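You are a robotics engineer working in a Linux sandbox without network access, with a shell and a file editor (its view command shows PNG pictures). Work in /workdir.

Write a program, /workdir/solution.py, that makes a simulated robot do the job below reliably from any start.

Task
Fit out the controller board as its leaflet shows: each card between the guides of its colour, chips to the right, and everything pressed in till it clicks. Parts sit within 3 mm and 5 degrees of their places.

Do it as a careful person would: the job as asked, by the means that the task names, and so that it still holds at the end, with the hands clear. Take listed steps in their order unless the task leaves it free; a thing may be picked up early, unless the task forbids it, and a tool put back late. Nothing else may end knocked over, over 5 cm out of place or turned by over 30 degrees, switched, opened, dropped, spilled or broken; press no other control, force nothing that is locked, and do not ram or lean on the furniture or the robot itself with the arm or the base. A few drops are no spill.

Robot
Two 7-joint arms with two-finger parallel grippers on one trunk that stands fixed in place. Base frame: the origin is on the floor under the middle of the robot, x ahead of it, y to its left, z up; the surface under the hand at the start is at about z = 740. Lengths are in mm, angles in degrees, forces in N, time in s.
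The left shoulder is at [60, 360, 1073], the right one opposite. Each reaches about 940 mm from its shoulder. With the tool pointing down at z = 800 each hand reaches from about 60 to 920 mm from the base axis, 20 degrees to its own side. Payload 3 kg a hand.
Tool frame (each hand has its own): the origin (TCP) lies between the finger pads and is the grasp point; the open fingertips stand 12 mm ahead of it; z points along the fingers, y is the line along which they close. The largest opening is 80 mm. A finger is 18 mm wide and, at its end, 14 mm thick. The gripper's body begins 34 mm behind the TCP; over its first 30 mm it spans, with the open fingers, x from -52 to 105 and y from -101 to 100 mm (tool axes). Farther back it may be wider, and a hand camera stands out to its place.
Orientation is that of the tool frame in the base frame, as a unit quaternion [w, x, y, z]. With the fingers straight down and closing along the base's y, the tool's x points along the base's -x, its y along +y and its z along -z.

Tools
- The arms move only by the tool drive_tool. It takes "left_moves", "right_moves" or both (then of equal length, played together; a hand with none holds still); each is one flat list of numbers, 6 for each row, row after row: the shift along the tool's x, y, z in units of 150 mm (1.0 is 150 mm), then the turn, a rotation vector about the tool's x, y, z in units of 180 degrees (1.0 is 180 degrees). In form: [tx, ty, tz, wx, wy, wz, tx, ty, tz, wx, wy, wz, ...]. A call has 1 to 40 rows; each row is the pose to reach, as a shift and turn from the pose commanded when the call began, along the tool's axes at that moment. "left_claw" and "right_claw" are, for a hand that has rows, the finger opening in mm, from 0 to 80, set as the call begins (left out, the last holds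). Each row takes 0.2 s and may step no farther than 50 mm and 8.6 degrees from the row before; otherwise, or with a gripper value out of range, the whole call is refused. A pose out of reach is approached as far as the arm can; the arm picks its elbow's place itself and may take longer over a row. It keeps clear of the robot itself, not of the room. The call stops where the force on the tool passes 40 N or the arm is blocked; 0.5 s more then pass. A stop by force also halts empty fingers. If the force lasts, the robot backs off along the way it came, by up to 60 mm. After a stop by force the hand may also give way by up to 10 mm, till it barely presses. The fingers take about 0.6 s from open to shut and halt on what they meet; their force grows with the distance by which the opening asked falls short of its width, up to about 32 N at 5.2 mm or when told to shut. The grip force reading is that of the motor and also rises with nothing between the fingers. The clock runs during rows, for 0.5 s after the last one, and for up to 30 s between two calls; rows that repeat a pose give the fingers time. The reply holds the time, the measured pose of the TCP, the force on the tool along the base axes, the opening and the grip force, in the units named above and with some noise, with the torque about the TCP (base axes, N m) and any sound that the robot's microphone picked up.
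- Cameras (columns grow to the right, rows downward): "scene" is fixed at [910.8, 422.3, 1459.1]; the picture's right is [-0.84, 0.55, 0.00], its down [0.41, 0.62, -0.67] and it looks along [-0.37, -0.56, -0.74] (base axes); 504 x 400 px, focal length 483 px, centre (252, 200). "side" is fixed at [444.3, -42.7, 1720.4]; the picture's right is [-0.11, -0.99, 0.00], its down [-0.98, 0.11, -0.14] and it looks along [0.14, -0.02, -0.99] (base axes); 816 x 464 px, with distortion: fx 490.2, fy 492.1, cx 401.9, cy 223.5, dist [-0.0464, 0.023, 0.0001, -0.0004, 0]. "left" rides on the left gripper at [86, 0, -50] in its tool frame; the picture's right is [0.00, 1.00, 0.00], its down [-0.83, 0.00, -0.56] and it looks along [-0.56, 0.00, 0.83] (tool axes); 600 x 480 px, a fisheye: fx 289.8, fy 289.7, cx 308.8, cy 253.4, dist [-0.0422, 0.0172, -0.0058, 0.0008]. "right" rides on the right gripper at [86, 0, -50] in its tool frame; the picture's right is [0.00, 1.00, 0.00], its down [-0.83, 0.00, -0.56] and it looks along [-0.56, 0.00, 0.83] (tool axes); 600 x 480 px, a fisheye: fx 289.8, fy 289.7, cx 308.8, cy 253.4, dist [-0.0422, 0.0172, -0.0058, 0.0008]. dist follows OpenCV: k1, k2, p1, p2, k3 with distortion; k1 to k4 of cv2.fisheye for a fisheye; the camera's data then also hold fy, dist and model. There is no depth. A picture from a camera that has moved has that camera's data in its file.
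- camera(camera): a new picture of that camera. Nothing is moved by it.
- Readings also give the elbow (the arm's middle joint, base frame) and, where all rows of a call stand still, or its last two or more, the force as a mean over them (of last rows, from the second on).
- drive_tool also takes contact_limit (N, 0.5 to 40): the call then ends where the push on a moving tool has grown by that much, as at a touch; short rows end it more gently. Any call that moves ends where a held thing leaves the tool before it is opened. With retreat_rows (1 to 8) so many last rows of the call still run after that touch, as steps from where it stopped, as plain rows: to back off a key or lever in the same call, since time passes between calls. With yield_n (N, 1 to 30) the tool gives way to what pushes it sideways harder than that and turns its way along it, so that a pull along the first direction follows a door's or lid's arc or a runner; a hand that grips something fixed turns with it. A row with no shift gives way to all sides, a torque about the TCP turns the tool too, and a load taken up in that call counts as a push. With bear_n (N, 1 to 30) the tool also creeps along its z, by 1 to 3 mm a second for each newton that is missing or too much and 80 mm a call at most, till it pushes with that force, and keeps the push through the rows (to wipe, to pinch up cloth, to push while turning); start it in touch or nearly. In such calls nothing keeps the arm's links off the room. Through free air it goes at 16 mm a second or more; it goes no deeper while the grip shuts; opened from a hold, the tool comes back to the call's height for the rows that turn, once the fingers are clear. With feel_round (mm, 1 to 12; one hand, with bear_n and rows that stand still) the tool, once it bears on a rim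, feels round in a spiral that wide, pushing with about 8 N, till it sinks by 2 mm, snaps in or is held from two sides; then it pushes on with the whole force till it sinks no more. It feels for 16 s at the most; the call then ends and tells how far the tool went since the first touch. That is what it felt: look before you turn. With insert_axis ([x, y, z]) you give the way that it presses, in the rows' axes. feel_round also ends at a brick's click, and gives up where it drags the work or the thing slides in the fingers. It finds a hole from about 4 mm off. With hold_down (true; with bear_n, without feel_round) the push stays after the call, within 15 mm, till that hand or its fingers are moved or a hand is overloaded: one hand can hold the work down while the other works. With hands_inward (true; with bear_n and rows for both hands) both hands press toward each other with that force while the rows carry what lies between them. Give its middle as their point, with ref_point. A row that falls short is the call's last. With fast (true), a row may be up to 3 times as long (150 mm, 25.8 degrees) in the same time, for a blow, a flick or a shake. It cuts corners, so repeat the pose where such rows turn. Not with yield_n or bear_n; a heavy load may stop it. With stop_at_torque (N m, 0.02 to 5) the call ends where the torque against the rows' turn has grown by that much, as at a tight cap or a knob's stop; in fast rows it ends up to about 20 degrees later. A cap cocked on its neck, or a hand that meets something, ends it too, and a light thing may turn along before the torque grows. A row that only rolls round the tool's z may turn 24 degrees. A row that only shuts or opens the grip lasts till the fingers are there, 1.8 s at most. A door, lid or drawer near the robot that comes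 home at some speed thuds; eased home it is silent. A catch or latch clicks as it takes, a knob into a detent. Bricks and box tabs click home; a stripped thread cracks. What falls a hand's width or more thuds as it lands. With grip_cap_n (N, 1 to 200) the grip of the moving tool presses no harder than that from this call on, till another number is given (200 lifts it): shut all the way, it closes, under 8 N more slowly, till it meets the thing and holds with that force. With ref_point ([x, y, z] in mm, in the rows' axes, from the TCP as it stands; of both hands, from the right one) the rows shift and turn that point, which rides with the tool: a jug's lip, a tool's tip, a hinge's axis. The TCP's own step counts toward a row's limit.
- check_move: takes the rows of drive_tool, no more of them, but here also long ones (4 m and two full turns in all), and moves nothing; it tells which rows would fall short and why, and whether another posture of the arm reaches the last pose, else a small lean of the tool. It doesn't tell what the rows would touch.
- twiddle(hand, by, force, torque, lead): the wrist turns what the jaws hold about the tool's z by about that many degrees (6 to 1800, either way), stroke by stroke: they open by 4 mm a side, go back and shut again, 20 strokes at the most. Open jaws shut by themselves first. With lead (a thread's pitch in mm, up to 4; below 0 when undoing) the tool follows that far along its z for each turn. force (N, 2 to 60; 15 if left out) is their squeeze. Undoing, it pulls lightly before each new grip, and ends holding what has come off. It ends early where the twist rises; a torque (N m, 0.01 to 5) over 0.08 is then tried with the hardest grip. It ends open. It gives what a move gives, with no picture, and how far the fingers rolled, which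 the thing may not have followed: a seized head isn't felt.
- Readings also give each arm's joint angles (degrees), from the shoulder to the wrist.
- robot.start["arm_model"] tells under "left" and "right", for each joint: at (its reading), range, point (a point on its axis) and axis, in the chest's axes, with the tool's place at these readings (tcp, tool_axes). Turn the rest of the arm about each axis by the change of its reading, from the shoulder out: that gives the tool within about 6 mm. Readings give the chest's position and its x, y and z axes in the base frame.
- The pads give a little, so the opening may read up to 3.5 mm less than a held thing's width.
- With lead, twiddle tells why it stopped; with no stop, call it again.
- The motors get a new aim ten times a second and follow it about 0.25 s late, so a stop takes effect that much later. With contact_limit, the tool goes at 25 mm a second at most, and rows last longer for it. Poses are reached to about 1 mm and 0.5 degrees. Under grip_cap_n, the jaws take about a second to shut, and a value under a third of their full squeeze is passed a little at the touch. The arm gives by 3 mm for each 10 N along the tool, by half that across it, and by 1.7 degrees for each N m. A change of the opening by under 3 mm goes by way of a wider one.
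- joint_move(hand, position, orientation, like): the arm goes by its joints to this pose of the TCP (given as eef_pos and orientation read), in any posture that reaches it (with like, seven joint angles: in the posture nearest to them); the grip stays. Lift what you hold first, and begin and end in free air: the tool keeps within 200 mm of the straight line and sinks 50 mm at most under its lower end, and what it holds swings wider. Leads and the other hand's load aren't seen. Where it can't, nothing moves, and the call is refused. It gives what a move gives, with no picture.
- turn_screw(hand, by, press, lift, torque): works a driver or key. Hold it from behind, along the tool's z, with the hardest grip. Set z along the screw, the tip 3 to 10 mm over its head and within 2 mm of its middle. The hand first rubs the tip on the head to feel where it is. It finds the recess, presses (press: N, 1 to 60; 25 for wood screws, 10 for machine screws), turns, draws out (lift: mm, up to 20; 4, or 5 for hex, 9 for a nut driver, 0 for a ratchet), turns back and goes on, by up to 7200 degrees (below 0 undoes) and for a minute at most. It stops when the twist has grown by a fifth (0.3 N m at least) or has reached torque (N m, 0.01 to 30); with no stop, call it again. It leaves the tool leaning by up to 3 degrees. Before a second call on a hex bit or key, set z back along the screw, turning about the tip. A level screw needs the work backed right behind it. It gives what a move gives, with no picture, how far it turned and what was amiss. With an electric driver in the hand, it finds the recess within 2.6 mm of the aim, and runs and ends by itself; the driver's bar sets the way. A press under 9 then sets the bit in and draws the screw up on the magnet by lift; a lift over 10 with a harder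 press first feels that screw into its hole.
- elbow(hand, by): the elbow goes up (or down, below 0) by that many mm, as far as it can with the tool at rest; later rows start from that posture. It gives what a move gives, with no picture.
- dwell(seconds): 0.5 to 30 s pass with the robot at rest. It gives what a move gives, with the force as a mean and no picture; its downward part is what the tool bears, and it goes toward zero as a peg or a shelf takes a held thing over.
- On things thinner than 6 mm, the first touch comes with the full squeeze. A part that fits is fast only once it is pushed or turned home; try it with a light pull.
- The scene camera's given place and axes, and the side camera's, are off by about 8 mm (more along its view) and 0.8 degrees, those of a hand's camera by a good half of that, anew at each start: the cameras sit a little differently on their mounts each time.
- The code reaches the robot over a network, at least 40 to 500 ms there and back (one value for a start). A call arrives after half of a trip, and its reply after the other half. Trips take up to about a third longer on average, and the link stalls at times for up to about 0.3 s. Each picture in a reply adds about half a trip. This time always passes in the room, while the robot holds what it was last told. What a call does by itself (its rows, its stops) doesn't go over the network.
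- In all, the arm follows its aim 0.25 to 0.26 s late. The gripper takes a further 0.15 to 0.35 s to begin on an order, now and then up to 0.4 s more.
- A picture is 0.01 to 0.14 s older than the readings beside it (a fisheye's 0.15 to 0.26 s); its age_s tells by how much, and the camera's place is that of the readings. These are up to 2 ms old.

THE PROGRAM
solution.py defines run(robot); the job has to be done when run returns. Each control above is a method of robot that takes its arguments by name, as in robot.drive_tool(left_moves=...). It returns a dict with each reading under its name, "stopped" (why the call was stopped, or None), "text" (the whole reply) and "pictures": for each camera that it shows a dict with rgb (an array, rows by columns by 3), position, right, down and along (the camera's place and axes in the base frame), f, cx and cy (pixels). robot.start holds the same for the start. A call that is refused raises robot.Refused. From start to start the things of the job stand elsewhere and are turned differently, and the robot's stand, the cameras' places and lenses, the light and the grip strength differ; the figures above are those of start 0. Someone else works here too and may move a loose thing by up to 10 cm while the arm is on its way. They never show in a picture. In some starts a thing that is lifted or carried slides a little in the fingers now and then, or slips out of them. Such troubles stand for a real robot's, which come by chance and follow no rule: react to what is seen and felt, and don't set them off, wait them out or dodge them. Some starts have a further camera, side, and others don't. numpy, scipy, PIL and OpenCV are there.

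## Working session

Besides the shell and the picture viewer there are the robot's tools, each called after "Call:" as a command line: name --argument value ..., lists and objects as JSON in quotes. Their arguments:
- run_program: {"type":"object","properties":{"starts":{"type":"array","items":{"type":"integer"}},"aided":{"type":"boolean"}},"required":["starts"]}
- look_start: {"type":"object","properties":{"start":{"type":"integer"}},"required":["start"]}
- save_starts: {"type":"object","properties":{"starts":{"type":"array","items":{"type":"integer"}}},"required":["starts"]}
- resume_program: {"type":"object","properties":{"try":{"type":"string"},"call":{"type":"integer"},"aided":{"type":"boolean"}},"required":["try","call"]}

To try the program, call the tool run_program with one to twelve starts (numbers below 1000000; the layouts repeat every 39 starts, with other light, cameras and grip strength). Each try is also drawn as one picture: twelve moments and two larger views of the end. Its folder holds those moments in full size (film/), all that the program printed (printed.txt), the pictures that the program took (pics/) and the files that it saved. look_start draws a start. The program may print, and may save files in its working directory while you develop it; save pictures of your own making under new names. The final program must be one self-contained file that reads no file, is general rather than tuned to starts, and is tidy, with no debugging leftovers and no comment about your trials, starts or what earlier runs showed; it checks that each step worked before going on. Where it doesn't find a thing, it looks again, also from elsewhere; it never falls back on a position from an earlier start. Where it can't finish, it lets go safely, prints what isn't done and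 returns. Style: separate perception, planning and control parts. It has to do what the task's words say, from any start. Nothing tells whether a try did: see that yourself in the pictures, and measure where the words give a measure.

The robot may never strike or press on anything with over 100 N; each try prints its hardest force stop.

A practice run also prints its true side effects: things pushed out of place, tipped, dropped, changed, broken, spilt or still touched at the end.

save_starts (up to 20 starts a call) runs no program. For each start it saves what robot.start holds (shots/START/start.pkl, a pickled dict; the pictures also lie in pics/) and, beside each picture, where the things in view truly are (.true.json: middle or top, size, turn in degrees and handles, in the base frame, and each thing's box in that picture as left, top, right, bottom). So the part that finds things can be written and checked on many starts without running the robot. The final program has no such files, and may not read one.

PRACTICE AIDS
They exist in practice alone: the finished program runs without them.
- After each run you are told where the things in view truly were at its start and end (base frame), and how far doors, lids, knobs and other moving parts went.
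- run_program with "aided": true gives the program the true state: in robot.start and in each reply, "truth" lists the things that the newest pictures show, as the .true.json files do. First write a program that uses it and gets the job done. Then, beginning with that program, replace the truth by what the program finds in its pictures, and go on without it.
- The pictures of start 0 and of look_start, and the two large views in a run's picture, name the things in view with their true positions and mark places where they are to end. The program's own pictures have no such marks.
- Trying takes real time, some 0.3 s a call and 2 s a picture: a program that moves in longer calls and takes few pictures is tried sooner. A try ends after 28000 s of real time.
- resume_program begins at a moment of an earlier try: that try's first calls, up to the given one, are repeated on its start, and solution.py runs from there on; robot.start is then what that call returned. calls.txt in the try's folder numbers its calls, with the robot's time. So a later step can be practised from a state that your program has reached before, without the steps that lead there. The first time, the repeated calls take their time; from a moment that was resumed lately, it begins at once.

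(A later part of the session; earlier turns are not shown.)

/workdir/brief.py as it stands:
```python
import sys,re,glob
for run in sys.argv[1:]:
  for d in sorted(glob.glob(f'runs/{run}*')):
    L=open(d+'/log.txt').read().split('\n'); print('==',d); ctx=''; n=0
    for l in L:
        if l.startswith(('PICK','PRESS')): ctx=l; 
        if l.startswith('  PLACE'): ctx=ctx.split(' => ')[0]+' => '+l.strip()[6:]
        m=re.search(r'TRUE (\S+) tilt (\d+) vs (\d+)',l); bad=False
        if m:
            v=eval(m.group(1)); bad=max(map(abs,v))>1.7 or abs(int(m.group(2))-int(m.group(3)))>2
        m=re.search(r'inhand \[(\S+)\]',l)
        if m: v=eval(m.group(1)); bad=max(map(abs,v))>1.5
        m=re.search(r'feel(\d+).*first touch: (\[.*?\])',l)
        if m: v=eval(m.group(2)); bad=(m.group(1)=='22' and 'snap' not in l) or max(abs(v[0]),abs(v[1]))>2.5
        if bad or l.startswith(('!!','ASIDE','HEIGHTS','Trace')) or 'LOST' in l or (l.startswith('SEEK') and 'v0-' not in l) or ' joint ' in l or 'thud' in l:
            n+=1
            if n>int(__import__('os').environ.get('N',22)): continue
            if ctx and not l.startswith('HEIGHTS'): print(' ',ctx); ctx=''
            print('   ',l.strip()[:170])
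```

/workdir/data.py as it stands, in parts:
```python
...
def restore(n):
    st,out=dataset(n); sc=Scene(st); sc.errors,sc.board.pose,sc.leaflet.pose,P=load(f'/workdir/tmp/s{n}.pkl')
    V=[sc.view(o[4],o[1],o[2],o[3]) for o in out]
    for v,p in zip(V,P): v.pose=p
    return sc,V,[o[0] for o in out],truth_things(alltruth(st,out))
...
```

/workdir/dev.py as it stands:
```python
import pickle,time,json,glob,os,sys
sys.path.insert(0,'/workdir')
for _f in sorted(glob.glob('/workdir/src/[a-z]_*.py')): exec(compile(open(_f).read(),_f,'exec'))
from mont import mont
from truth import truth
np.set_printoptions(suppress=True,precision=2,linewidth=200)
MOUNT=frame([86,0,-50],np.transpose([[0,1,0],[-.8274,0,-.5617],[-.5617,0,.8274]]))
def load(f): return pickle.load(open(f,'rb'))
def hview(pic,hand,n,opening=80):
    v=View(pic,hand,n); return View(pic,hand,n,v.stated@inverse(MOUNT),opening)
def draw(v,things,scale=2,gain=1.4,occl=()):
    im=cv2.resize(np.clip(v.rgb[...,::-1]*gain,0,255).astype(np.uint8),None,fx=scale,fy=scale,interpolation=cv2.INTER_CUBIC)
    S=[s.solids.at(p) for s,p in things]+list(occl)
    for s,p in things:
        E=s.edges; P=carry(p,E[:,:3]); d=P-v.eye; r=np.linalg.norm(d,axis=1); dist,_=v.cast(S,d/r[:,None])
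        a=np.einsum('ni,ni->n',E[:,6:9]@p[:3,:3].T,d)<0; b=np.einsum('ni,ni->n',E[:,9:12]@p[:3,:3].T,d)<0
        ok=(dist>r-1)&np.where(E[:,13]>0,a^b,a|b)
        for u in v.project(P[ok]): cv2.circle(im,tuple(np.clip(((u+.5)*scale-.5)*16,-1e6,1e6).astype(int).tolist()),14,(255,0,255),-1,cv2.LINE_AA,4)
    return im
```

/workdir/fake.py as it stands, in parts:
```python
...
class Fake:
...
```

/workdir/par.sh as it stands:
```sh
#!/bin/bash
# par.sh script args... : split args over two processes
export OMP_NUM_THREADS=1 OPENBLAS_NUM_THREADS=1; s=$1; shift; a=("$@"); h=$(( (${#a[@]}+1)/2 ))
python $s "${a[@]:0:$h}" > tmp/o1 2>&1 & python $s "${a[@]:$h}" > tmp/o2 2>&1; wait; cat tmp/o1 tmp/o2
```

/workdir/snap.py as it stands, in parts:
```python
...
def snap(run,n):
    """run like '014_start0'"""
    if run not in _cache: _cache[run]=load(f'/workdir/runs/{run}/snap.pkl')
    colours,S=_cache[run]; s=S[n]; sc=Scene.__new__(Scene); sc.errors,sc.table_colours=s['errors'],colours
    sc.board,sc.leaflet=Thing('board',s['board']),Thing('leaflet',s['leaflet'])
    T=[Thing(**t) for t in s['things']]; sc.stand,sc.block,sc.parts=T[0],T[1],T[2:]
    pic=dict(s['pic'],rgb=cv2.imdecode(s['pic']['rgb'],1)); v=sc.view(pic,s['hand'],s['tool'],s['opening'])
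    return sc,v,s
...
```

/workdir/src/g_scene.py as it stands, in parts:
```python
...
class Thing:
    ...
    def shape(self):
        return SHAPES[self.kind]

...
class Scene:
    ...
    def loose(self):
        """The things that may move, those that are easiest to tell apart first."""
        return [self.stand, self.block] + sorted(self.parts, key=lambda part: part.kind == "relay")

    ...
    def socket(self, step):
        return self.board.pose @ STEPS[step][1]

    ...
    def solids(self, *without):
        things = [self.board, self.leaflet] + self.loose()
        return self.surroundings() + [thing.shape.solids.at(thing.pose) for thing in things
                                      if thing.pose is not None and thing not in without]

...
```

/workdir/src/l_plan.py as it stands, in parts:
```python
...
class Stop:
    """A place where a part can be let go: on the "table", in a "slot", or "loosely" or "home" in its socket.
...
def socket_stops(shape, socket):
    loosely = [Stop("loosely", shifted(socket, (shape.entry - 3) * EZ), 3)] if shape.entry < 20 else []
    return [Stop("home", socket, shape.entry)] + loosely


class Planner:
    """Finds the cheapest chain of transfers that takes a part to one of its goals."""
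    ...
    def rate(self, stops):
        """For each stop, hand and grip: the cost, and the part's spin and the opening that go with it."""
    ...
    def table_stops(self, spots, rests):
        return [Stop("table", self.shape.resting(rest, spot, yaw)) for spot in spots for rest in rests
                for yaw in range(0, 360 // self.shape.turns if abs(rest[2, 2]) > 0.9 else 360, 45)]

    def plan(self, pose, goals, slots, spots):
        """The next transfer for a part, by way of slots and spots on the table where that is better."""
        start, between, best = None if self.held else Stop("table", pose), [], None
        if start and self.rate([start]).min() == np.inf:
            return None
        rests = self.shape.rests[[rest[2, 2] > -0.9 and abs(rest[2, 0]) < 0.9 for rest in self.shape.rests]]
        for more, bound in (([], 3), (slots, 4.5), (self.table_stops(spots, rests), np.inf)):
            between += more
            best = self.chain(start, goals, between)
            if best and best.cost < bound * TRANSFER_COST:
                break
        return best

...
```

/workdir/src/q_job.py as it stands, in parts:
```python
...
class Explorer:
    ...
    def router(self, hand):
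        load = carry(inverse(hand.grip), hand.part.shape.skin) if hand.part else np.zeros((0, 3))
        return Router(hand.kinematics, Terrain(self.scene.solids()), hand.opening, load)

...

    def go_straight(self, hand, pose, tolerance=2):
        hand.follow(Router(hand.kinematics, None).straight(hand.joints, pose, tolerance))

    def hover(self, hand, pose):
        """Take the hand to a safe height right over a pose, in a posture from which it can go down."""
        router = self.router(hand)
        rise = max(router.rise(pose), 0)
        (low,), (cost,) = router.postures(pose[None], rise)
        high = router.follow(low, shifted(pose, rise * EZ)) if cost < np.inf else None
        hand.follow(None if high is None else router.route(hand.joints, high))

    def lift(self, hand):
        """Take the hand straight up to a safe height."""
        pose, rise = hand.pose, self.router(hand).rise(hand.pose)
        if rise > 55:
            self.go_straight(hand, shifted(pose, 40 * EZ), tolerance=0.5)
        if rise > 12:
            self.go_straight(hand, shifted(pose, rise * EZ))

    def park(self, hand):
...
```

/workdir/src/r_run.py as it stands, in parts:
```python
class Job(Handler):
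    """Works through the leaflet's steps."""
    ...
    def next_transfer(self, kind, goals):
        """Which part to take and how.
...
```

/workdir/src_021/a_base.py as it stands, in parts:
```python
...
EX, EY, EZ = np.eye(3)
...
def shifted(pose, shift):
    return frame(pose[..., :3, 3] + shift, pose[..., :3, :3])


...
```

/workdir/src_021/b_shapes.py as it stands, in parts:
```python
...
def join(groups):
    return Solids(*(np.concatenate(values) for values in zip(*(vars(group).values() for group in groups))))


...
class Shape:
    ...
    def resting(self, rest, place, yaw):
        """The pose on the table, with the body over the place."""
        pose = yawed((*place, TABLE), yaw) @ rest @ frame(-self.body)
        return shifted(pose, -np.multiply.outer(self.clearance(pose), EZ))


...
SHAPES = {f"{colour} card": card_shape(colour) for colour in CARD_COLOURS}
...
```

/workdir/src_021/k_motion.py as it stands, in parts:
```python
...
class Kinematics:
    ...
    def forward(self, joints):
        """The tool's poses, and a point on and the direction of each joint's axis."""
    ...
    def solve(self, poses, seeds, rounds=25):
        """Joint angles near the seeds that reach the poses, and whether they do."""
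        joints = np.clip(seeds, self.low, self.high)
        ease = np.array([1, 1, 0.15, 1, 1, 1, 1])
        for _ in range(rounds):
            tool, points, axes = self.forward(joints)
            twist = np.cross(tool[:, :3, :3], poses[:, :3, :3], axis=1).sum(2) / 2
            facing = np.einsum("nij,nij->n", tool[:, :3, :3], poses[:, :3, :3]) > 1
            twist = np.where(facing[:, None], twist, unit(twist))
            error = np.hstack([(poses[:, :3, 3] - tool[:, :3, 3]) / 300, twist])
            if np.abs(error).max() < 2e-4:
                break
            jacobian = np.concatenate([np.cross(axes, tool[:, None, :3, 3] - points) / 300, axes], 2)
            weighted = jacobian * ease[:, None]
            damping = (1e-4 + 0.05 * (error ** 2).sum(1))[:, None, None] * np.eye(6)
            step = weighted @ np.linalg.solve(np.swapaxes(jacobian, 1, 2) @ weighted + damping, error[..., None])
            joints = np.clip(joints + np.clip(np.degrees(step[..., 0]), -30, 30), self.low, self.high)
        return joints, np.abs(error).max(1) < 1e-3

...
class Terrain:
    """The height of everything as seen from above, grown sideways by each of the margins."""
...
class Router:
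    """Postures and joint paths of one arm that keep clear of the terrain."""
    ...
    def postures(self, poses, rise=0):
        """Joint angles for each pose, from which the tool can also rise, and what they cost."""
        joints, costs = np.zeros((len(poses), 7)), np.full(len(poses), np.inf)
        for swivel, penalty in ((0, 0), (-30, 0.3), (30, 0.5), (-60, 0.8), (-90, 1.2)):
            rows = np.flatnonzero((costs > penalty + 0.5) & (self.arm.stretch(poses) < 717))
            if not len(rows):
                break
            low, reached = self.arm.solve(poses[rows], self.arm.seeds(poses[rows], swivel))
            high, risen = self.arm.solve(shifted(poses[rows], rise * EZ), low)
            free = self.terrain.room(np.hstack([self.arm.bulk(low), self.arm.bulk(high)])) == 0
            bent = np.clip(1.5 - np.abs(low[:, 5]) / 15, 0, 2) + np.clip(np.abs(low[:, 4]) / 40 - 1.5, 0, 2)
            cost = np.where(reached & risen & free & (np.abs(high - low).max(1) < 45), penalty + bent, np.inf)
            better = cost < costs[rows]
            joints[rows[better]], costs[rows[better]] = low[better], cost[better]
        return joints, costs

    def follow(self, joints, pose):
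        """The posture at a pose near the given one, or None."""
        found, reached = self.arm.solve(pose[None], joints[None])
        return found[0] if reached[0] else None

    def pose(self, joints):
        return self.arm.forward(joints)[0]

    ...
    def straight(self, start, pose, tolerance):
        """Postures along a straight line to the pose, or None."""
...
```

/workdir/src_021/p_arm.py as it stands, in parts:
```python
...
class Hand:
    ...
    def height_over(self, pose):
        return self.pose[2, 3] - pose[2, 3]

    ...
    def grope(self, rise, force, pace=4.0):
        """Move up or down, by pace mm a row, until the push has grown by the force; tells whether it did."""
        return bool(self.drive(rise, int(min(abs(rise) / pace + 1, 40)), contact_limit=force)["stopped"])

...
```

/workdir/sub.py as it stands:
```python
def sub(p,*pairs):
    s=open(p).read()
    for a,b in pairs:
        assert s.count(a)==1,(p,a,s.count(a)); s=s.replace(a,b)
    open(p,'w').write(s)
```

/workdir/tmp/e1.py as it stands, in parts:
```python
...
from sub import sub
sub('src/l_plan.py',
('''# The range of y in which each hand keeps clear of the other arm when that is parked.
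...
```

```bash
cd /workdir; for n in 543 559; do echo == $n; grep -n -m1 -B14 -A2 "no free way" runs/023_start$n/log.txt | cut -c1-170| sed 's/the force on the tool changed.*/TOUCH/'; done; N=14 python brief.py 023_start556 | cut -c1-200; grep -E "^PICK|PLACE" runs/023_start556/log.txt | tail -24 | cut -c1-120
```

```text
== 543
117-    #271 466s r feel22/3 [810.5,-153.9,789.6] F[-0.9,-1.,1.] w29.0 first touch: [0.1, -0.5, -5.9] heard: snap it sank and bears again, or is held from two sides
118-    #272 467s r drive [810.4,-153.9,789.5] F[0.4,0.5,-1.3] w44.0 
119-PICK #274 fuse [726.3,-256.4,744.5] right w29 open43 tilt50 cost24.1
120-    #275 476s r drive [810.6,-153.9,863.] F[0.2,-0.1,-0.9] w43.0 
121-    v42 track fuse [0.4,-0.1,-0.] [0.,0.1,0.] g0.88
122-    #283 491s r grope4 [717.,-254.2,756.3] F[0.,0.8,-0.2] w43.0 
123-    #284 492s r drive [716.9,-254.4,756.4] F[-0.1,0.6,0.5] w28.2 
124-    #285 495s r grope2.5 [717.1,-254.3,783.6] F[-1.3,0.4,-0.3] w28.2 
125-  PLACE #288 slot tool[625.3,-135.,775.] tilt40 rel43
126-    v43 TRUE [0.3,-0.1,-0.1] tilt 1 vs 0
127-    v43 inhand [0.,0.,0.]
128-    v43 track block [0.2,-0.4,-0.] [0.,-0.,-0.1] g0.92
129-    v44 TRUE [0.7,-0.1,0.1] tilt 1 vs 0
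130-    v44 inhand [-1.6,0.,1.4]
131:!! #297 the right arm has no free way
132-!! #298 the right arm has no free way
133-!! #299 the right arm has no free way
== 559
75-    #178 309s l grope2.5 [726.2,-150.5,799.2] F[-0.8,-0.3,-0.5] w43.2 
76-  PLACE #180 table tool[451.4,-65.5,759.2] tilt5 rel58
77-    v30 TRUE [-0.4,0.3,1.4] tilt 90 vs 90
78-    v30 inhand [-0.6,-0.,0.1]
79-    v31 TRUE [0.5,-0.2,0.4] tilt 90 vs 90
80-    v31 inhand [0.,0.,0.]
81-    #188 321s l grope2.5 [452.2,-66.,761.1] F[0.2,-0.3,0.6] w43.2 TOUCH
82-    #189 322s l drive [452.2,-65.9,761.1] F[-0.1,-0.2,-1.] w58.3 
83-PICK #191 relay [475.4,-232.6,767.5] right w28 open42 tilt25 cost5.9
84-    #193 330s r drive [400.1,-390.1,1039.7] F[0.,0.,0.4] w41.8 
85-    v32 track relay [0.2,0.1,-0.] [0.,-0.,-0.3] g0.71
86-    #199 342s r grope4 [476.5,-231.2,785.1] F[0.1,-0.9,0.3] w41.8 
87-    #200 343s r drive [476.4,-231.5,784.8] F[0.3,0.7,0.4] w27.3 
88-    #201 346s r grope2.5 [476.3,-231.8,811.5] F[-0.7,-0.1,-0.3] w27.3 
89:!! #203 the right arm has no free way
90-!! #204 the right arm has no free way
91-!! #205 the right arm has no free way
== runs/023_start556
  PICK #63 red card [574.,2.9,821.4] left w13 open22 tilt3 cost7.7 => #74 home tool[737.6,49.6,837.] tilt0 rel19
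    !! INJECTED red card [737.5,49.5,922.1]
    !! #80 dropped on purpose
    SEEK v18-21 [('red card', '[738.2,49.,832.6] up1.00')] lost []
  PICK #258 fuse [626.,-385.3,744.5] right w29 open43 tilt30 cost18.9 => #270 slot tool[575.6,-242.6,770.3] tilt60 rel43
    !! INJECTED fuse [612.2,-334.5,882.6]
    #272 531s r drive [611.7,-334.5,882.8] F[-0.1,0.3,0.2] w53.0 heard: thud
    !! #273 dropped on purpose
    SEEK v40-43 [('fuse', '[429.8,-329.,750.] up-1.00')] lost []
  PICK #308 fuse [390.,130.,744.5] right w29 open43 tilt30 cost19.4
    !! INJECTED fuse [393.9,127.,787.8]
    !! #322 dropped on purpose
    SEEK v47-50 [('fuse', '[388.7,131.8,744.5] up0.00')] lost []
  PICK #340 fuse [388.7,131.8,744.5] right w29 open43 tilt50 cost21.6 => #353 slot tool[575.2,-241.2,772.5] tilt40 rel43
    v53 inhand [-2.1,0.,1.8]
  PICK #392 fuse [429.8,-329.,750.] right ROUGH open24 tilt12 cost1.1
    ASIDE
    SEEK v57-60 [('fuse', '[419.8,-139.4,750.] up-1.00')] lost []
  PICK #424 fuse [419.8,-139.4,750.] right ROUGH open24 tilt12 cost1.1
    ASIDE
PICK #392 fuse [429.8,-329.,750.] right ROUGH open24 tilt12 cost1.1
PICK #424 fuse [419.8,-139.4,750.] right ROUGH open24 tilt12 cost1.1
PICK #456 fuse [418.4,-140.1,750.] right ROUGH open24 tilt12 cost1.1
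PICK #488 fuse [419.8,-139.1,750.] right ROUGH open23 tilt12 cost1.0
PICK #553 fuse [419.5,-140.6,750.] right ROUGH open24 tilt12 cost1.0
PICK #587 fuse [419.1,-140.1,750.] right ROUGH open24 tilt12 cost1.1
PICK #619 fuse [419.3,-139.8,750.] right ROUGH open23 tilt12 cost1.0
PICK #651 fuse [418.1,-140.5,750.] right ROUGH open24 tilt12 cost1.1
PICK #682 fuse [419.6,-139.3,750.] right ROUGH open23 tilt12 cost1.0
PICK #746 fuse [418.7,-140.3,750.] right ROUGH open24 tilt12 cost1.1
PICK #778 fuse [418.4,-139.8,750.] right ROUGH open24 tilt12 cost1.1
PICK #810 fuse [419.,-139.7,750.] right ROUGH open23 tilt12 cost1.0
PICK #842 fuse [420.1,-139.9,750.] right ROUGH open23 tilt12 cost1.0
PICK #874 fuse [420.5,-139.1,750.] right ROUGH open24 tilt12 cost1.1
PICK #938 fuse [418.8,-140.3,750.] right ROUGH open23 tilt12 cost1.0
PICK #970 fuse [419.2,-140.2,750.] right ROUGH open24 tilt12 cost1.1
PICK #1002 fuse [419.5,-140.4,750.] right ROUGH open24 tilt12 cost1.0
PICK #1034 fuse [418.6,-140.3,750.] right ROUGH open24 tilt12 cost1.1
PICK #1065 fuse [419.5,-140.1,750.] right ROUGH open24 tilt12 cost1.1
PICK #1130 fuse [419.5,-140.6,750.] right ROUGH open24 tilt12 cost1.0
PICK #1164 fuse [419.7,-139.3,750.] right ROUGH open24 tilt12 cost1.1
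PICK #1196 fuse [419.7,-139.6,750.] right ROUGH open24 tilt12 cost1.0
PICK #1227 fuse [419.1,-139.,750.] right ROUGH open24 tilt12 cost1.1
PICK #1258 fuse [419.1,-139.3,750.] right ROUGH open23 tilt12 cost1.1
```

```bash
cd /workdir; cat fake.py; grep -n "def check_hold" -A4 src/q_job.py
```

```text
from dev import *
class Fake:
    class Refused(Exception): pass
    def __init__(s,i):
        s.start=load(f'/workdir/shots/{i}/start.pkl'); s.start['truth']=truth(i); s.state=dict(s.start,stopped=None); s.n=0
    def joint_move(s,hand,position,orientation,like):
        s.n+=1; s.state.update({hand+'_eef_pos':position,hand+'_orientation':orientation,hand+'_joint angles':like}); return dict(s.state)
    def drive_tool(s,**k):
        for h in HANDS:
            if h+'_claw' in k: s.state[h+'_grip_width']=k[h+'_claw']
        return dict(s.state)
    def dwell(s,seconds): return dict(s.state)
    def camera(s,camera): return s.start
111:    def check_hold(self, hand):
112-        if not hand.has_hold():
113-            raise Setback(f"the {hand.part.kind} has left the fingers")
114-
115-    def pick(self, part, transfer):
```

```bash
cd /workdir; cat > tmp/t3.py <<'E'
import sys; sys.path.insert(0,'/workdir')
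from snap import *
from fake import Fake
J=Job(Fake(556%39)); sc,v,s=snap('023_start556',61); J.scene=sc
part=[p for p in sc.parts if p.kind=='fuse' and p.step is None][0]; print(part.place,part.pose[2])
P=Planner(J.arms,sc.solids(part),part.shape); st=Stop('table',part.pose); r=P.rate([st])[0]
print('grips',len(P.grips),'ok',np.isfinite(r).sum(1))
for w in np.unique(P.widths):
    ok=np.isfinite(r).any(0)&(P.widths==w); print(w,ok.sum(),np.unique(np.degrees(np.arccos(P.grips[ok,2,2].clip(-1,1))).round()))
    print('   all',np.unique(np.degrees(np.arccos(P.grips[P.widths==w,2,2].clip(-1,1))).round()))
spots=J.spots(P.terrain); print(spots)
T=P.table_stops(spots,part.shape.rests); R=P.rate(T)
for k,rest in enumerate(part.shape.rests):
    rows=[i for i,t in enumerate(T) if abs(t.pose[2,:3]@rest[2,:3])>0.99]
    print(rest[2],np.isfinite(R[rows]+r).sum(), (R[rows]+r+P.grip_costs).min())
print(J.plan(part,socket_stops(part.shape,sc.socket(10))))
E
python tmp/t3.py
cat > solution.py <<'E'
def run(robot):
    s=robot.start
    for k in ('right_eef_pos','right_orientation','right_joint angles'): print(k,s[k])
    print(s.keys())
E
sed -n '200,204p' runs/023_start559/calls.txt; sed -n '294,298p' runs/023_start543/calls.txt; python -c "
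import pickle;s=pickle.load(open('/workdir/shots/0/start.pkl','rb'));print(s['arm_model']['right']['range'],s['arm_model']['left']['range'])"
```

```text
[ 419.77 -139.44  750.  ] [ -0.  -0.  -1. 770.]
grips 11058 ok [1129   45]
9.0 605 [ 0.  5. 10. 15. 20. 25. 30. 35. 40. 45. 50. 55. 60.]
   all [  0.   5.  10.  15.  20.  25.  30.  35.  40.  45.  50.  55.  60.  65.  70.  75.  80.  85.  90.  95. 100. 105. 110. 115. 120. 125. 130. 135. 140. 145. 150. 155. 160. 165. 170. 175. 180.]
29.0 524 [ 0.  5. 10. 15. 20. 25. 30. 35. 40. 45. 50. 55.]
   all [  0.   5.  10.  15.  20.  25.  30.  35.  40.  45.  50.  55.  60.  65.  70.  75.  80.  85.  90.  95. 100. 105. 110. 115. 120. 125. 130. 135. 140. 145. 150. 155. 160. 165. 170. 175. 180.]
30.0 0 []
   all [90.]
[array([ 420., -140.]), array([ 430., -290.]), array([390., 130.])]
[0. 1. 0. 0.] 0 inf
[-1.  0.  0.  0.] 150 5.852009372623525
[ 0.  0. -1.  0.] 13700 0.3121488662175845
None
200 343.3 s drive_tool
201 345.5 s drive_tool
202 346.5 s joint_move
203 347.4 s joint_move
204 348.6 s dwell
294 508.6 s joint_move
295 509.6 s joint_move
296 510.7 s dwell
297 510.8 s camera
298 512.0 s dwell
[[-164.0, 164.0], [-99.0, 99.0], [-164.0, 164.0], [6.0, 174.0], [-164.0, 164.0], [-33.0, 179.0], [-209.0, 119.0]] [[-164.0, 164.0], [-99.0, 99.0], [-164.0, 164.0], [6.0, 174.0], [-164.0, 164.0], [-33.0, 179.0], [-209.0, 119.0]]
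```

```bash
cd /workdir; cat >> tmp/t3.py <<'E'
rows=[i for i,t in enumerate(T) if abs(t.pose[2,1])>0.99]
okF=np.isfinite(R[rows]).any((0,1)); okI=np.isfinite(r).any(0)
pitch=np.degrees(np.arccos(P.grips[:,2,2].clip(-1,1))).round()
print('face',[(w,np.unique(pitch[okF&(P.widths==w)])) for w in (9,29,30)])
for p in (40,45,50,55):
    a=okF&(P.widths==29)&(pitch==p); b=okI&(P.widths==29)&(pitch==p)
    print(p,'face',np.unique((P.grips[a][:,1:3,3]*np.c_[np.sign(P.grips[a][:,1,2]),np.ones(a.sum())]).round(1),axis=0).tolist())
    print(p,'inv',np.unique((P.grips[b][:,1:3,3]*np.c_[np.sign(P.grips[b][:,1,2]),np.ones(b.sum())]).round(1),axis=0).tolist())
E
python tmp/t3.py | tail -9 | cut -c1-600
```

```text
face [(9, array([], dtype=float64)), (29, array([ 40.,  45.,  50.,  55.,  60.,  65.,  70.,  75.,  80.,  85.,  90.,  95., 100., 105., 110., 115., 120., 125., 130., 135., 140.])), (30, array([90.]))]
40 face [[-10.9, 10.5], [-10.9, 13.0], [-10.9, 15.5], [-10.9, 18.0], [-10.9, 20.5], [-10.9, 23.0], [-10.9, 25.5]]
40 inv [[-10.9, 10.5], [-10.9, 13.0], [-8.4, 8.0], [-8.4, 10.5], [-8.4, 13.0], [-5.9, 5.5], [-5.9, 8.0], [-5.9, 10.5], [-5.9, 13.0], [-3.4, 3.0], [-3.4, 5.5], [-3.4, 8.0], [-3.4, 10.5], [-3.4, 13.0], [-0.9, 3.0], [-0.9, 5.5], [-0.9, 8.0], [-0.9, 10.5], [-0.9, 13.0], [0.0, 3.0], [0.0, 5.5], [0.0, 8.0], [0.0, 10.5], [0.0, 13.0]]
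45 face [[-11.1, 10.5], [-11.1, 13.0], [-11.1, 15.5], [-11.1, 18.0], [-11.1, 20.5], [-11.1, 23.0], [-11.1, 25.5]]
45 inv [[-11.1, 10.5], [-11.1, 13.0], [-8.6, 8.0], [-8.6, 10.5], [-8.6, 13.0], [-6.1, 5.5], [-6.1, 8.0], [-6.1, 10.5], [-6.1, 13.0], [-3.6, 3.0], [-3.6, 5.5], [-3.6, 8.0], [-3.6, 10.5], [-3.6, 13.0], [-1.1, 3.0], [-1.1, 5.5], [-1.1, 8.0], [-1.1, 10.5], [-1.1, 13.0], [0.0, 3.0], [0.0, 5.5], [0.0, 8.0], [0.0, 10.5], [0.0, 13.0]]
50 face [[-11.3, 10.5], [-11.3, 13.0], [-11.3, 15.5], [-11.3, 18.0], [-11.3, 20.5], [-11.3, 23.0], [-11.3, 25.5]]
50 inv [[-11.3, 10.5], [-11.3, 13.0], [-8.8, 8.0], [-8.8, 10.5], [-8.8, 13.0], [-6.3, 5.5], [-6.3, 8.0], [-6.3, 10.5], [-6.3, 13.0], [-3.8, 3.0], [-3.8, 5.5], [-3.8, 8.0], [-3.8, 10.5], [-3.8, 13.0], [-1.3, 3.0], [-1.3, 5.5], [-1.3, 8.0], [-1.3, 10.5], [-1.3, 13.0], [0.0, 5.5], [0.0, 8.0], [0.0, 10.5], [0.0, 13.0]]
55 face [[-11.3, 10.5], [-11.3, 13.0], [-11.3, 15.5], [-11.3, 18.0], [-11.3, 20.5], [-11.3, 23.0], [-11.3, 25.5]]
55 inv [[-8.8, 8.0], [-6.3, 5.5], [-6.3, 8.0], [-3.8, 3.0], [-3.8, 5.5], [-3.8, 8.0], [-1.3, 5.5], [-1.3, 8.0], [0.0, 5.5], [0.0, 8.0]]
```

Call:
resume_program --try "023_start559" --call 204

```text
start 559: the program ran to its end; ended at 349 s after 0 calls; force stops 0; side effects: ctl relay is still touched; picture: runs/024_start559/film.png
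truly, at the start (base frame, mm): white circuit card middle [625.0, 13.0, 787.0], turned -90.0 degrees; red circuit card middle [625.0, -60.0, 787.0], turned -90.0 degrees; yellow circuit card middle [625.0, 84.0, 787.0], turned -90.0 degrees; green circuit card middle [625.0, -24.0, 787.0], turned -90.0 degrees; blue circuit card middle [625.0, 48.0, 787.0], turned -90.0 degrees; relay middle [476.0, -233.0, 762.0], turned 56.0 degrees; blade fuse middle [837.0, -355.0, 744.0], turned 61.0 degrees; relay middle [511.0, -89.0, 762.0], turned -152.0 degrees; blade fuse middle [664.0, -117.0, 744.0], turned -127.0 degrees; green loop plug middle [532.0, -176.0, 759.0], turned -152.0 degrees; orange loop plug middle [595.0, -352.0, 759.0], turned -172.0 degrees; capacitor middle [729.0, -404.0, 763.0], turned -72.0 degrees; memory cell middle [547.0, -437.0, 757.0], turned -32.0 degrees; parts block middle [625.0, -218.0, 747.0], turned -90.0 degrees; card stand middle [625.0, 15.0, 753.0], turned -90.0 degrees
truly, at the end (base frame, mm): white circuit card middle [788.0, 35.0, 797.0], turned -90.0 degrees; red circuit card middle [788.0, -3.0, 797.0], turned -90.0 degrees; yellow circuit card middle [788.0, -39.0, 797.0], turned -90.0 degrees; green circuit card middle [788.0, -75.0, 797.0], turned -90.0 degrees; blue circuit card middle [788.0, -111.0, 797.0], turned -90.0 degrees; relay middle [475.0, -233.0, 829.0], turned 56.0 degrees; blade fuse middle [837.0, -355.0, 744.0], turned 61.0 degrees; relay middle [461.0, -66.0, 750.0], turned -91.0 degrees; blade fuse middle [664.0, -117.0, 744.0], turned -127.0 degrees; green loop plug middle [532.0, -176.0, 759.0], turned -152.0 degrees; orange loop plug middle [595.0, -352.0, 759.0], turned -172.0 degrees;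 capacitor middle [729.0, -404.0, 763.0], turned -72.0 degrees; memory cell middle [547.0, -437.0, 757.0], turned -32.0 degrees; parts block middle [625.0, -218.0, 747.0], turned -90.0 degrees; card stand middle [625.0, 15.0, 753.0], turned -90.0 degrees; force sensor middle [635.0, 425.0, 752.0], turned -90.0 degrees
right_eef_pos [476.1, -231.7, 851.6]
right_orientation [0.101, 0.861, 0.46, -0.192]
right_joint angles [20.0, 14.2, 1.6, 134.5, -17.7, 53.8, -201.3]
dict_keys(['stopped', 'text', 't', 'left_eef_pos', 'left_orientation', 'left_wrist_force', 'left_mean force', 'left_torque', 'left_grip_width', 'left_grasp_force', 'left_joint angles', 'left_elbow', 'right_eef_pos', 'right_orientation', 'right_wrist_force', 'right_mean force', 'right_torque', 'right_grip_width', 'right_grasp_force', 'right_joint angles', 'right_elbow', 'chest position', 'chest axes', 'pictures', 'arm_model'])
```

Call:
resume_program --try "023_start543" --call 298

```text
start 543: the program ran to its end; ended at 512 s after 0 calls; force stops 0; side effects: ctl fuse is still touched; picture: runs/025_start543/film.png
truly, at the start (base frame, mm): white circuit card middle [625.0, 113.0, 787.0], turned -90.0 degrees; red circuit card middle [625.0, 40.0, 787.0], turned -90.0 degrees; yellow circuit card middle [625.0, 184.0, 787.0], turned -90.0 degrees; green circuit card middle [625.0, 76.0, 787.0], turned -90.0 degrees; blue circuit card middle [625.0, 148.0, 787.0], turned -90.0 degrees; relay middle [541.0, -19.0, 762.0], turned 40.0 degrees; blade fuse middle [732.0, -258.0, 744.0], turned 166.0 degrees; relay middle [877.0, -240.0, 762.0], turned -11.0 degrees; blade fuse middle [643.0, -288.0, 744.0], turned 79.0 degrees; green loop plug middle [799.0, -259.0, 759.0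], turned 66.0 degrees; orange loop plug middle [543.0, -249.0, 759.0], turned 35.0 degrees; capacitor middle [538.0, -170.0, 763.0], turned 14.0 degrees; memory cell middle [650.0, -372.0, 757.0], turned -161.0 degrees; card stand middle [625.0, 115.0, 753.0], turned -90.0 degrees; parts block middle [625.0, -118.0, 747.0], turned -90.0 degrees
truly, at the end (base frame, mm): white circuit card middle [788.0, 135.0, 797.0], turned -90.0 degrees; red circuit card middle [788.0, 97.0, 797.0], turned -90.0 degrees; yellow circuit card middle [788.0, 61.0, 797.0], turned -90.0 degrees; green circuit card middle [788.0, 25.0, 797.0], turned -90.0 degrees; blue circuit card middle [788.0, -11.0, 797.0], turned -90.0 degrees; relay middle [813.0, -105.0, 777.0], turned -90.0 degrees; blade fuse middle [625.0, -147.0, 782.0], turned -90.0 degrees; relay middle [813.0, -58.0, 777.0], turned 90.0 degrees; blade fuse middle [643.0, -288.0, 744.0], turned 79.0 degrees; green loop plug middle [799.0, -259.0, 759.0], turned 66.0 degrees; orange loop plug middle [543.0, -249.0, 759.0], turned 35.0 degrees; capacitor middle [810.0, -153.0, 776.0], turned 151.0 degrees; memory cell middle [745.0, -153.0, 770.0], turned 101.0 degrees; parts block middle [625.0, -118.0, 747.0], turned -90.0 degrees; card stand middle [625.0, 115.0, 753.0], turned -90.0 degrees; force sensor middle [635.0, 525.0, 752.0], turned -90.0 degrees
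right_eef_pos [625.1, -135.4, 797.3]
right_orientation [0.243, 0.664, 0.663, -0.245]
right_joint angles [73.6, 63.0, -51.9, 95.3, 13.2, 62.2, 113.8]
dict_keys(['stopped', 'text', 't', 'left_eef_pos', 'left_orientation', 'left_wrist_force', 'left_mean force', 'left_torque', 'left_grip_width', 'left_grasp_force', 'left_joint angles', 'left_elbow', 'right_eef_pos', 'right_orientation', 'right_wrist_force', 'right_mean force', 'right_torque', 'right_grip_width', 'right_grasp_force', 'right_joint angles', 'right_elbow', 'chest position', 'chest axes', 'pictures', 'arm_model'])
```

```bash
cd /workdir; cat > tmp/e4.py <<'E'
import sys; sys.path.insert(0,'/workdir')
from sub import sub
sub('src/k_motion.py',
('''        """Joint angles near the seeds that reach the poses, and whether they do."""
        joints = np.clip(seeds, self.low, self.high)
        ease = np.array([1, 1, 0.15, 1, 1, 1, 1])
''','''        """Joint angles near the seeds that reach the poses, and whether they do.

        A joint that runs into its limit leaves the work to the others.
        """
        joints = wanted = np.clip(seeds, self.low, self.high)
'''),
('''            weighted = jacobian * ease[:, None]
''','''            weighted = jacobian * np.where(joints == wanted, [1, 1, 0.15, 1, 1, 1, 1], 0.005)[..., None]
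'''),
('''            joints = np.clip(joints + np.clip(np.degrees(step[..., 0]), -30, 30), self.low, self.high)
''','''            wanted = joints + np.clip(np.degrees(step[..., 0]), -30, 30)
            joints = np.clip(wanted, self.low, self.high)
'''),
('''            cost = np.where(reached & risen & free & (np.abs(high - low).max(1) < 45), penalty + bent, np.inf)
''','''            slack = np.minimum([low, high] - self.arm.low, self.arm.high - [low, high]).min((0, 2))
            cost = penalty + bent + np.clip(1.5 - slack / 4, 0, 2)
            cost[~(reached & risen & free & (np.abs(high - low).max(1) < 45))] = np.inf
'''))
sub('src/l_plan.py',
('''        rests = self.shape.rests[[rest[2, 2] > -0.9 and abs(rest[2, 0]) < 0.9 for rest in self.shape.rests]]
        for more, bound in (([], 3), (slots, 4.5), (self.table_stops(spots, rests), np.inf)):
''','''        rests = self.shape.rests
        steady = (rests[:, 2, 2] > -0.9) & (np.abs(rests[:, 2, 0]) < 0.9)
        for more, bound in (([], 3), (slots, 4.5), (self.table_stops(spots, rests[steady]), np.inf),
                            (self.table_stops(spots, rests[~steady]), np.inf)):
'''))
sub('src/q_job.py',
('''        pose, rise = hand.pose, self.router(hand).rise(hand.pose)
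        if rise > 55:
            self.go_straight(hand, shifted(pose, 40 * EZ), tolerance=0.5)
        if rise > 12:
            self.go_straight(hand, shifted(pose, rise * EZ))
''','''        router, pose = self.router(hand), hand.pose
        rise = router.rise(pose)
        for height, tolerance in [(40, 0.5)] * (rise > 55) + [(rise, 2)] * (rise > 12):
            path = router.straight(hand.joints, shifted(pose, height * EZ), tolerance)
            if path:
                hand.follow(path)
            else:
                hand.grope(height - hand.height_over(pose), 10)
'''.replace("[(40, 0.5)] * (rise > 55) + [(rise, 2)] * (rise > 12)","[(40, 0.5)] * int(rise > 55) + [(rise, 2)] * int(rise > 12)")),
('''    def go_straight(self, hand, pose, tolerance=2):
        hand.follow(Router(hand.kinematics, None).straight(hand.joints, pose, tolerance))
''','''    def go_straight(self, hand, pose):
        hand.follow(Router(hand.kinematics, None).straight(hand.joints, pose, 2))
'''))
E
python tmp/e4.py; grep -n "tolerance" src/q_job.py src/r_run.py
cat > tmp/t4.py <<'E'
import sys; sys.path.insert(0,'/workdir')
from snap import *
from fake import Fake
J=Job(Fake(0)); K=J.arms['right']; R=Router(K,None)
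for j in ([20.0, 14.2, 1.6, 134.5, -17.7, 53.8, -201.3],[73.6, 63.0, -51.9, 95.3, 13.2, 62.2, 113.8]):
    j=np.array(j); P=K.forward(j)[0]
    for h in (40,90): print(R.straight(j,shifted(P,h*EZ),0.5))
sc,v,s=snap('023_start556',61); J=Job(Fake(556%39)); J.scene=sc
fuse=[p for p in sc.parts if p.kind=='fuse' and p.step is None][0]
t=time.time(); tr=J.plan(fuse,socket_stops(fuse.shape,sc.socket(10))); print(tr.cost,tr.stop.way,tr.target[2],time.time()-t)
E
python tmp/t4.py
```

```text
src/q_job.py:51:        for height, tolerance in [(40, 0.5)] * int(rise > 55) + [(rise, 2)] * int(rise > 12):
src/q_job.py:52:            path = router.straight(hand.joints, shifted(pose, height * EZ), tolerance)
[array([  19.8 ,    9.06,    2.15,  134.24,  -16.42,   59.  , -203.  ])]
None
[array([ 75.19,  58.98, -54.12,  96.69,  11.05,  64.54, 113.  ])]
[array([ 74.8 ,  61.06, -53.55,  96.15,  12.56,  63.56, 113.  ]), array([ 75.3 ,  58.4 , -54.28,  96.82,  10.62,  64.84, 113.  ]), array([ 75.78,  55.8 , -55.01,  97.24,   8.69,  66.26, 113.  ]), array([ 76.23,  53.29, -55.72,  97.42,   6.79,  67.82, 113.  ])]
19.124309518456155 table [ -1.    0.    0.  754.5] 9.088936805725098
```

```bash
cd /workdir; cat > tmp/e5.py <<'E'
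import sys; sys.path.insert(0,'/workdir')
from sub import sub
sub('src/q_job.py',
('''        router, pose = self.router(hand), hand.pose
        rise = router.rise(pose)
        for height, tolerance in [(40, 0.5)] * int(rise > 55) + [(rise, 2)] * int(rise > 12):
            path = router.straight(hand.joints, shifted(pose, height * EZ), tolerance)
            if path:
                hand.follow(path)
            else:
                hand.grope(height - hand.height_over(pose), 10)
''','''        pose, rise = hand.pose, self.router(hand).rise(hand.pose)
        if rise > 55:
            self.go_up(hand, shifted(pose, 40 * EZ), 0.5)
        if rise > 12:
            self.go_up(hand, shifted(pose, rise * EZ), 2)
'''),
('''    def hover(self, hand, pose):
''','''    def go_up(self, hand, pose, tolerance):
        """Rise straight to a pose; where no joint path leads there, the arm is left to find its own way."""
        path = Router(hand.kinematics, None).straight(hand.joints, pose, tolerance)
        if path:
            hand.follow(path)
        else:
            hand.grope(-hand.height_over(pose), 10)

    def hover(self, hand, pose):
'''))
E
python tmp/e5.py
cat > t_rest.py <<'E'
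from data import *
from fake import Fake
for n in map(int,sys.argv[1:]):
    sc,V,tags,TT=restore(n); P0=load(f'tmp/p{n}.pkl'); J=Job(Fake(n%39)); J.scene=sc; rng=np.random.default_rng(n)
    for step in (0,3,6,7,8,10,11,12):
        for t,p in zip(sc.loose(),P0): t.pose,t.step,t.seated=p,None,False
        for k in range(step): sc.parts[k].pose,sc.parts[k].step,sc.parts[k].seated=sc.socket(k),k,True
        part=sc.parts[step]; kind=part.kind; out=[]; t0=time.time()
        for ri,rest in enumerate(part.shape.rests):
            part.pose=None; spots=J.spots(Terrain(sc.solids()))
            part.pose,part.step=part.shape.resting(rest,spots[ri%len(spots)],rng.uniform(0,360)),None; txt=f'r{ri}:'
            for k in range(6):
                try: q,tr=J.next_transfer(kind,socket_stops(SHAPES[kind],sc.socket(step)))
                except Setback: txt+=' FAIL'; break
                if not tr.stop: txt+=' ROUGH'; break
                txt+=f' {tr.stop.way}{tr.cost:.0f}' + ('' if q is part else '*'); q.pose=tr.target
                if tr.stop.final: break
            out.append(txt)
        print(n,kind,' | '.join(out),f'[{time.time()-t0:.0f}s]',flush=True)
E
timeout 570 ./par.sh t_rest.py 441 456
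```

```text
441 white card r0: home11 | r1: home11 [2s]
441 green card r0: slot21 home8 | r1: home11 [4s]
441 relay r0: home5 | r1: loosely17 | r2: table13 home5 | r3: table21 loosely18 [19s]
441 memory cell r0: home4 | r1: home9 | r2: table15 home8 [32s]
441 capacitor r0: home5 | r1: home13 | r2: table13 home7 [34s]
441 fuse r0: loosely21 | r1: home10 | r2: table19 home9 [14s]
441 orange plug r0: home5 | r1: home11 | r2: loosely13 [3s]
441 green plug r0: home5 | r1: home12 | r2: loosely12 [3s]
456 white card r0: home12 | r1: slot20 home7 [4s]
456 green card r0: slot19 home8 | r1: slot18 home7 [7s]
456 relay r0: ROUGH | r1: ROUGH | r2: ROUGH | r3: ROUGH [76s]
456 memory cell r0: home4 | r1: home8 | r2: table15 home8 [32s]
456 capacitor r0: home5 | r1: home7 | r2: table13 home7 [33s]
456 fuse r0: loosely21 | r1: table36 loosely21 | r2: table18 home8 [15s]
456 orange plug r0: home5 | r1: home12 | r2: table14 home5 [7s]
456 green plug r0: home5 | r1: home11 | r2: loosely12 [3s]
```

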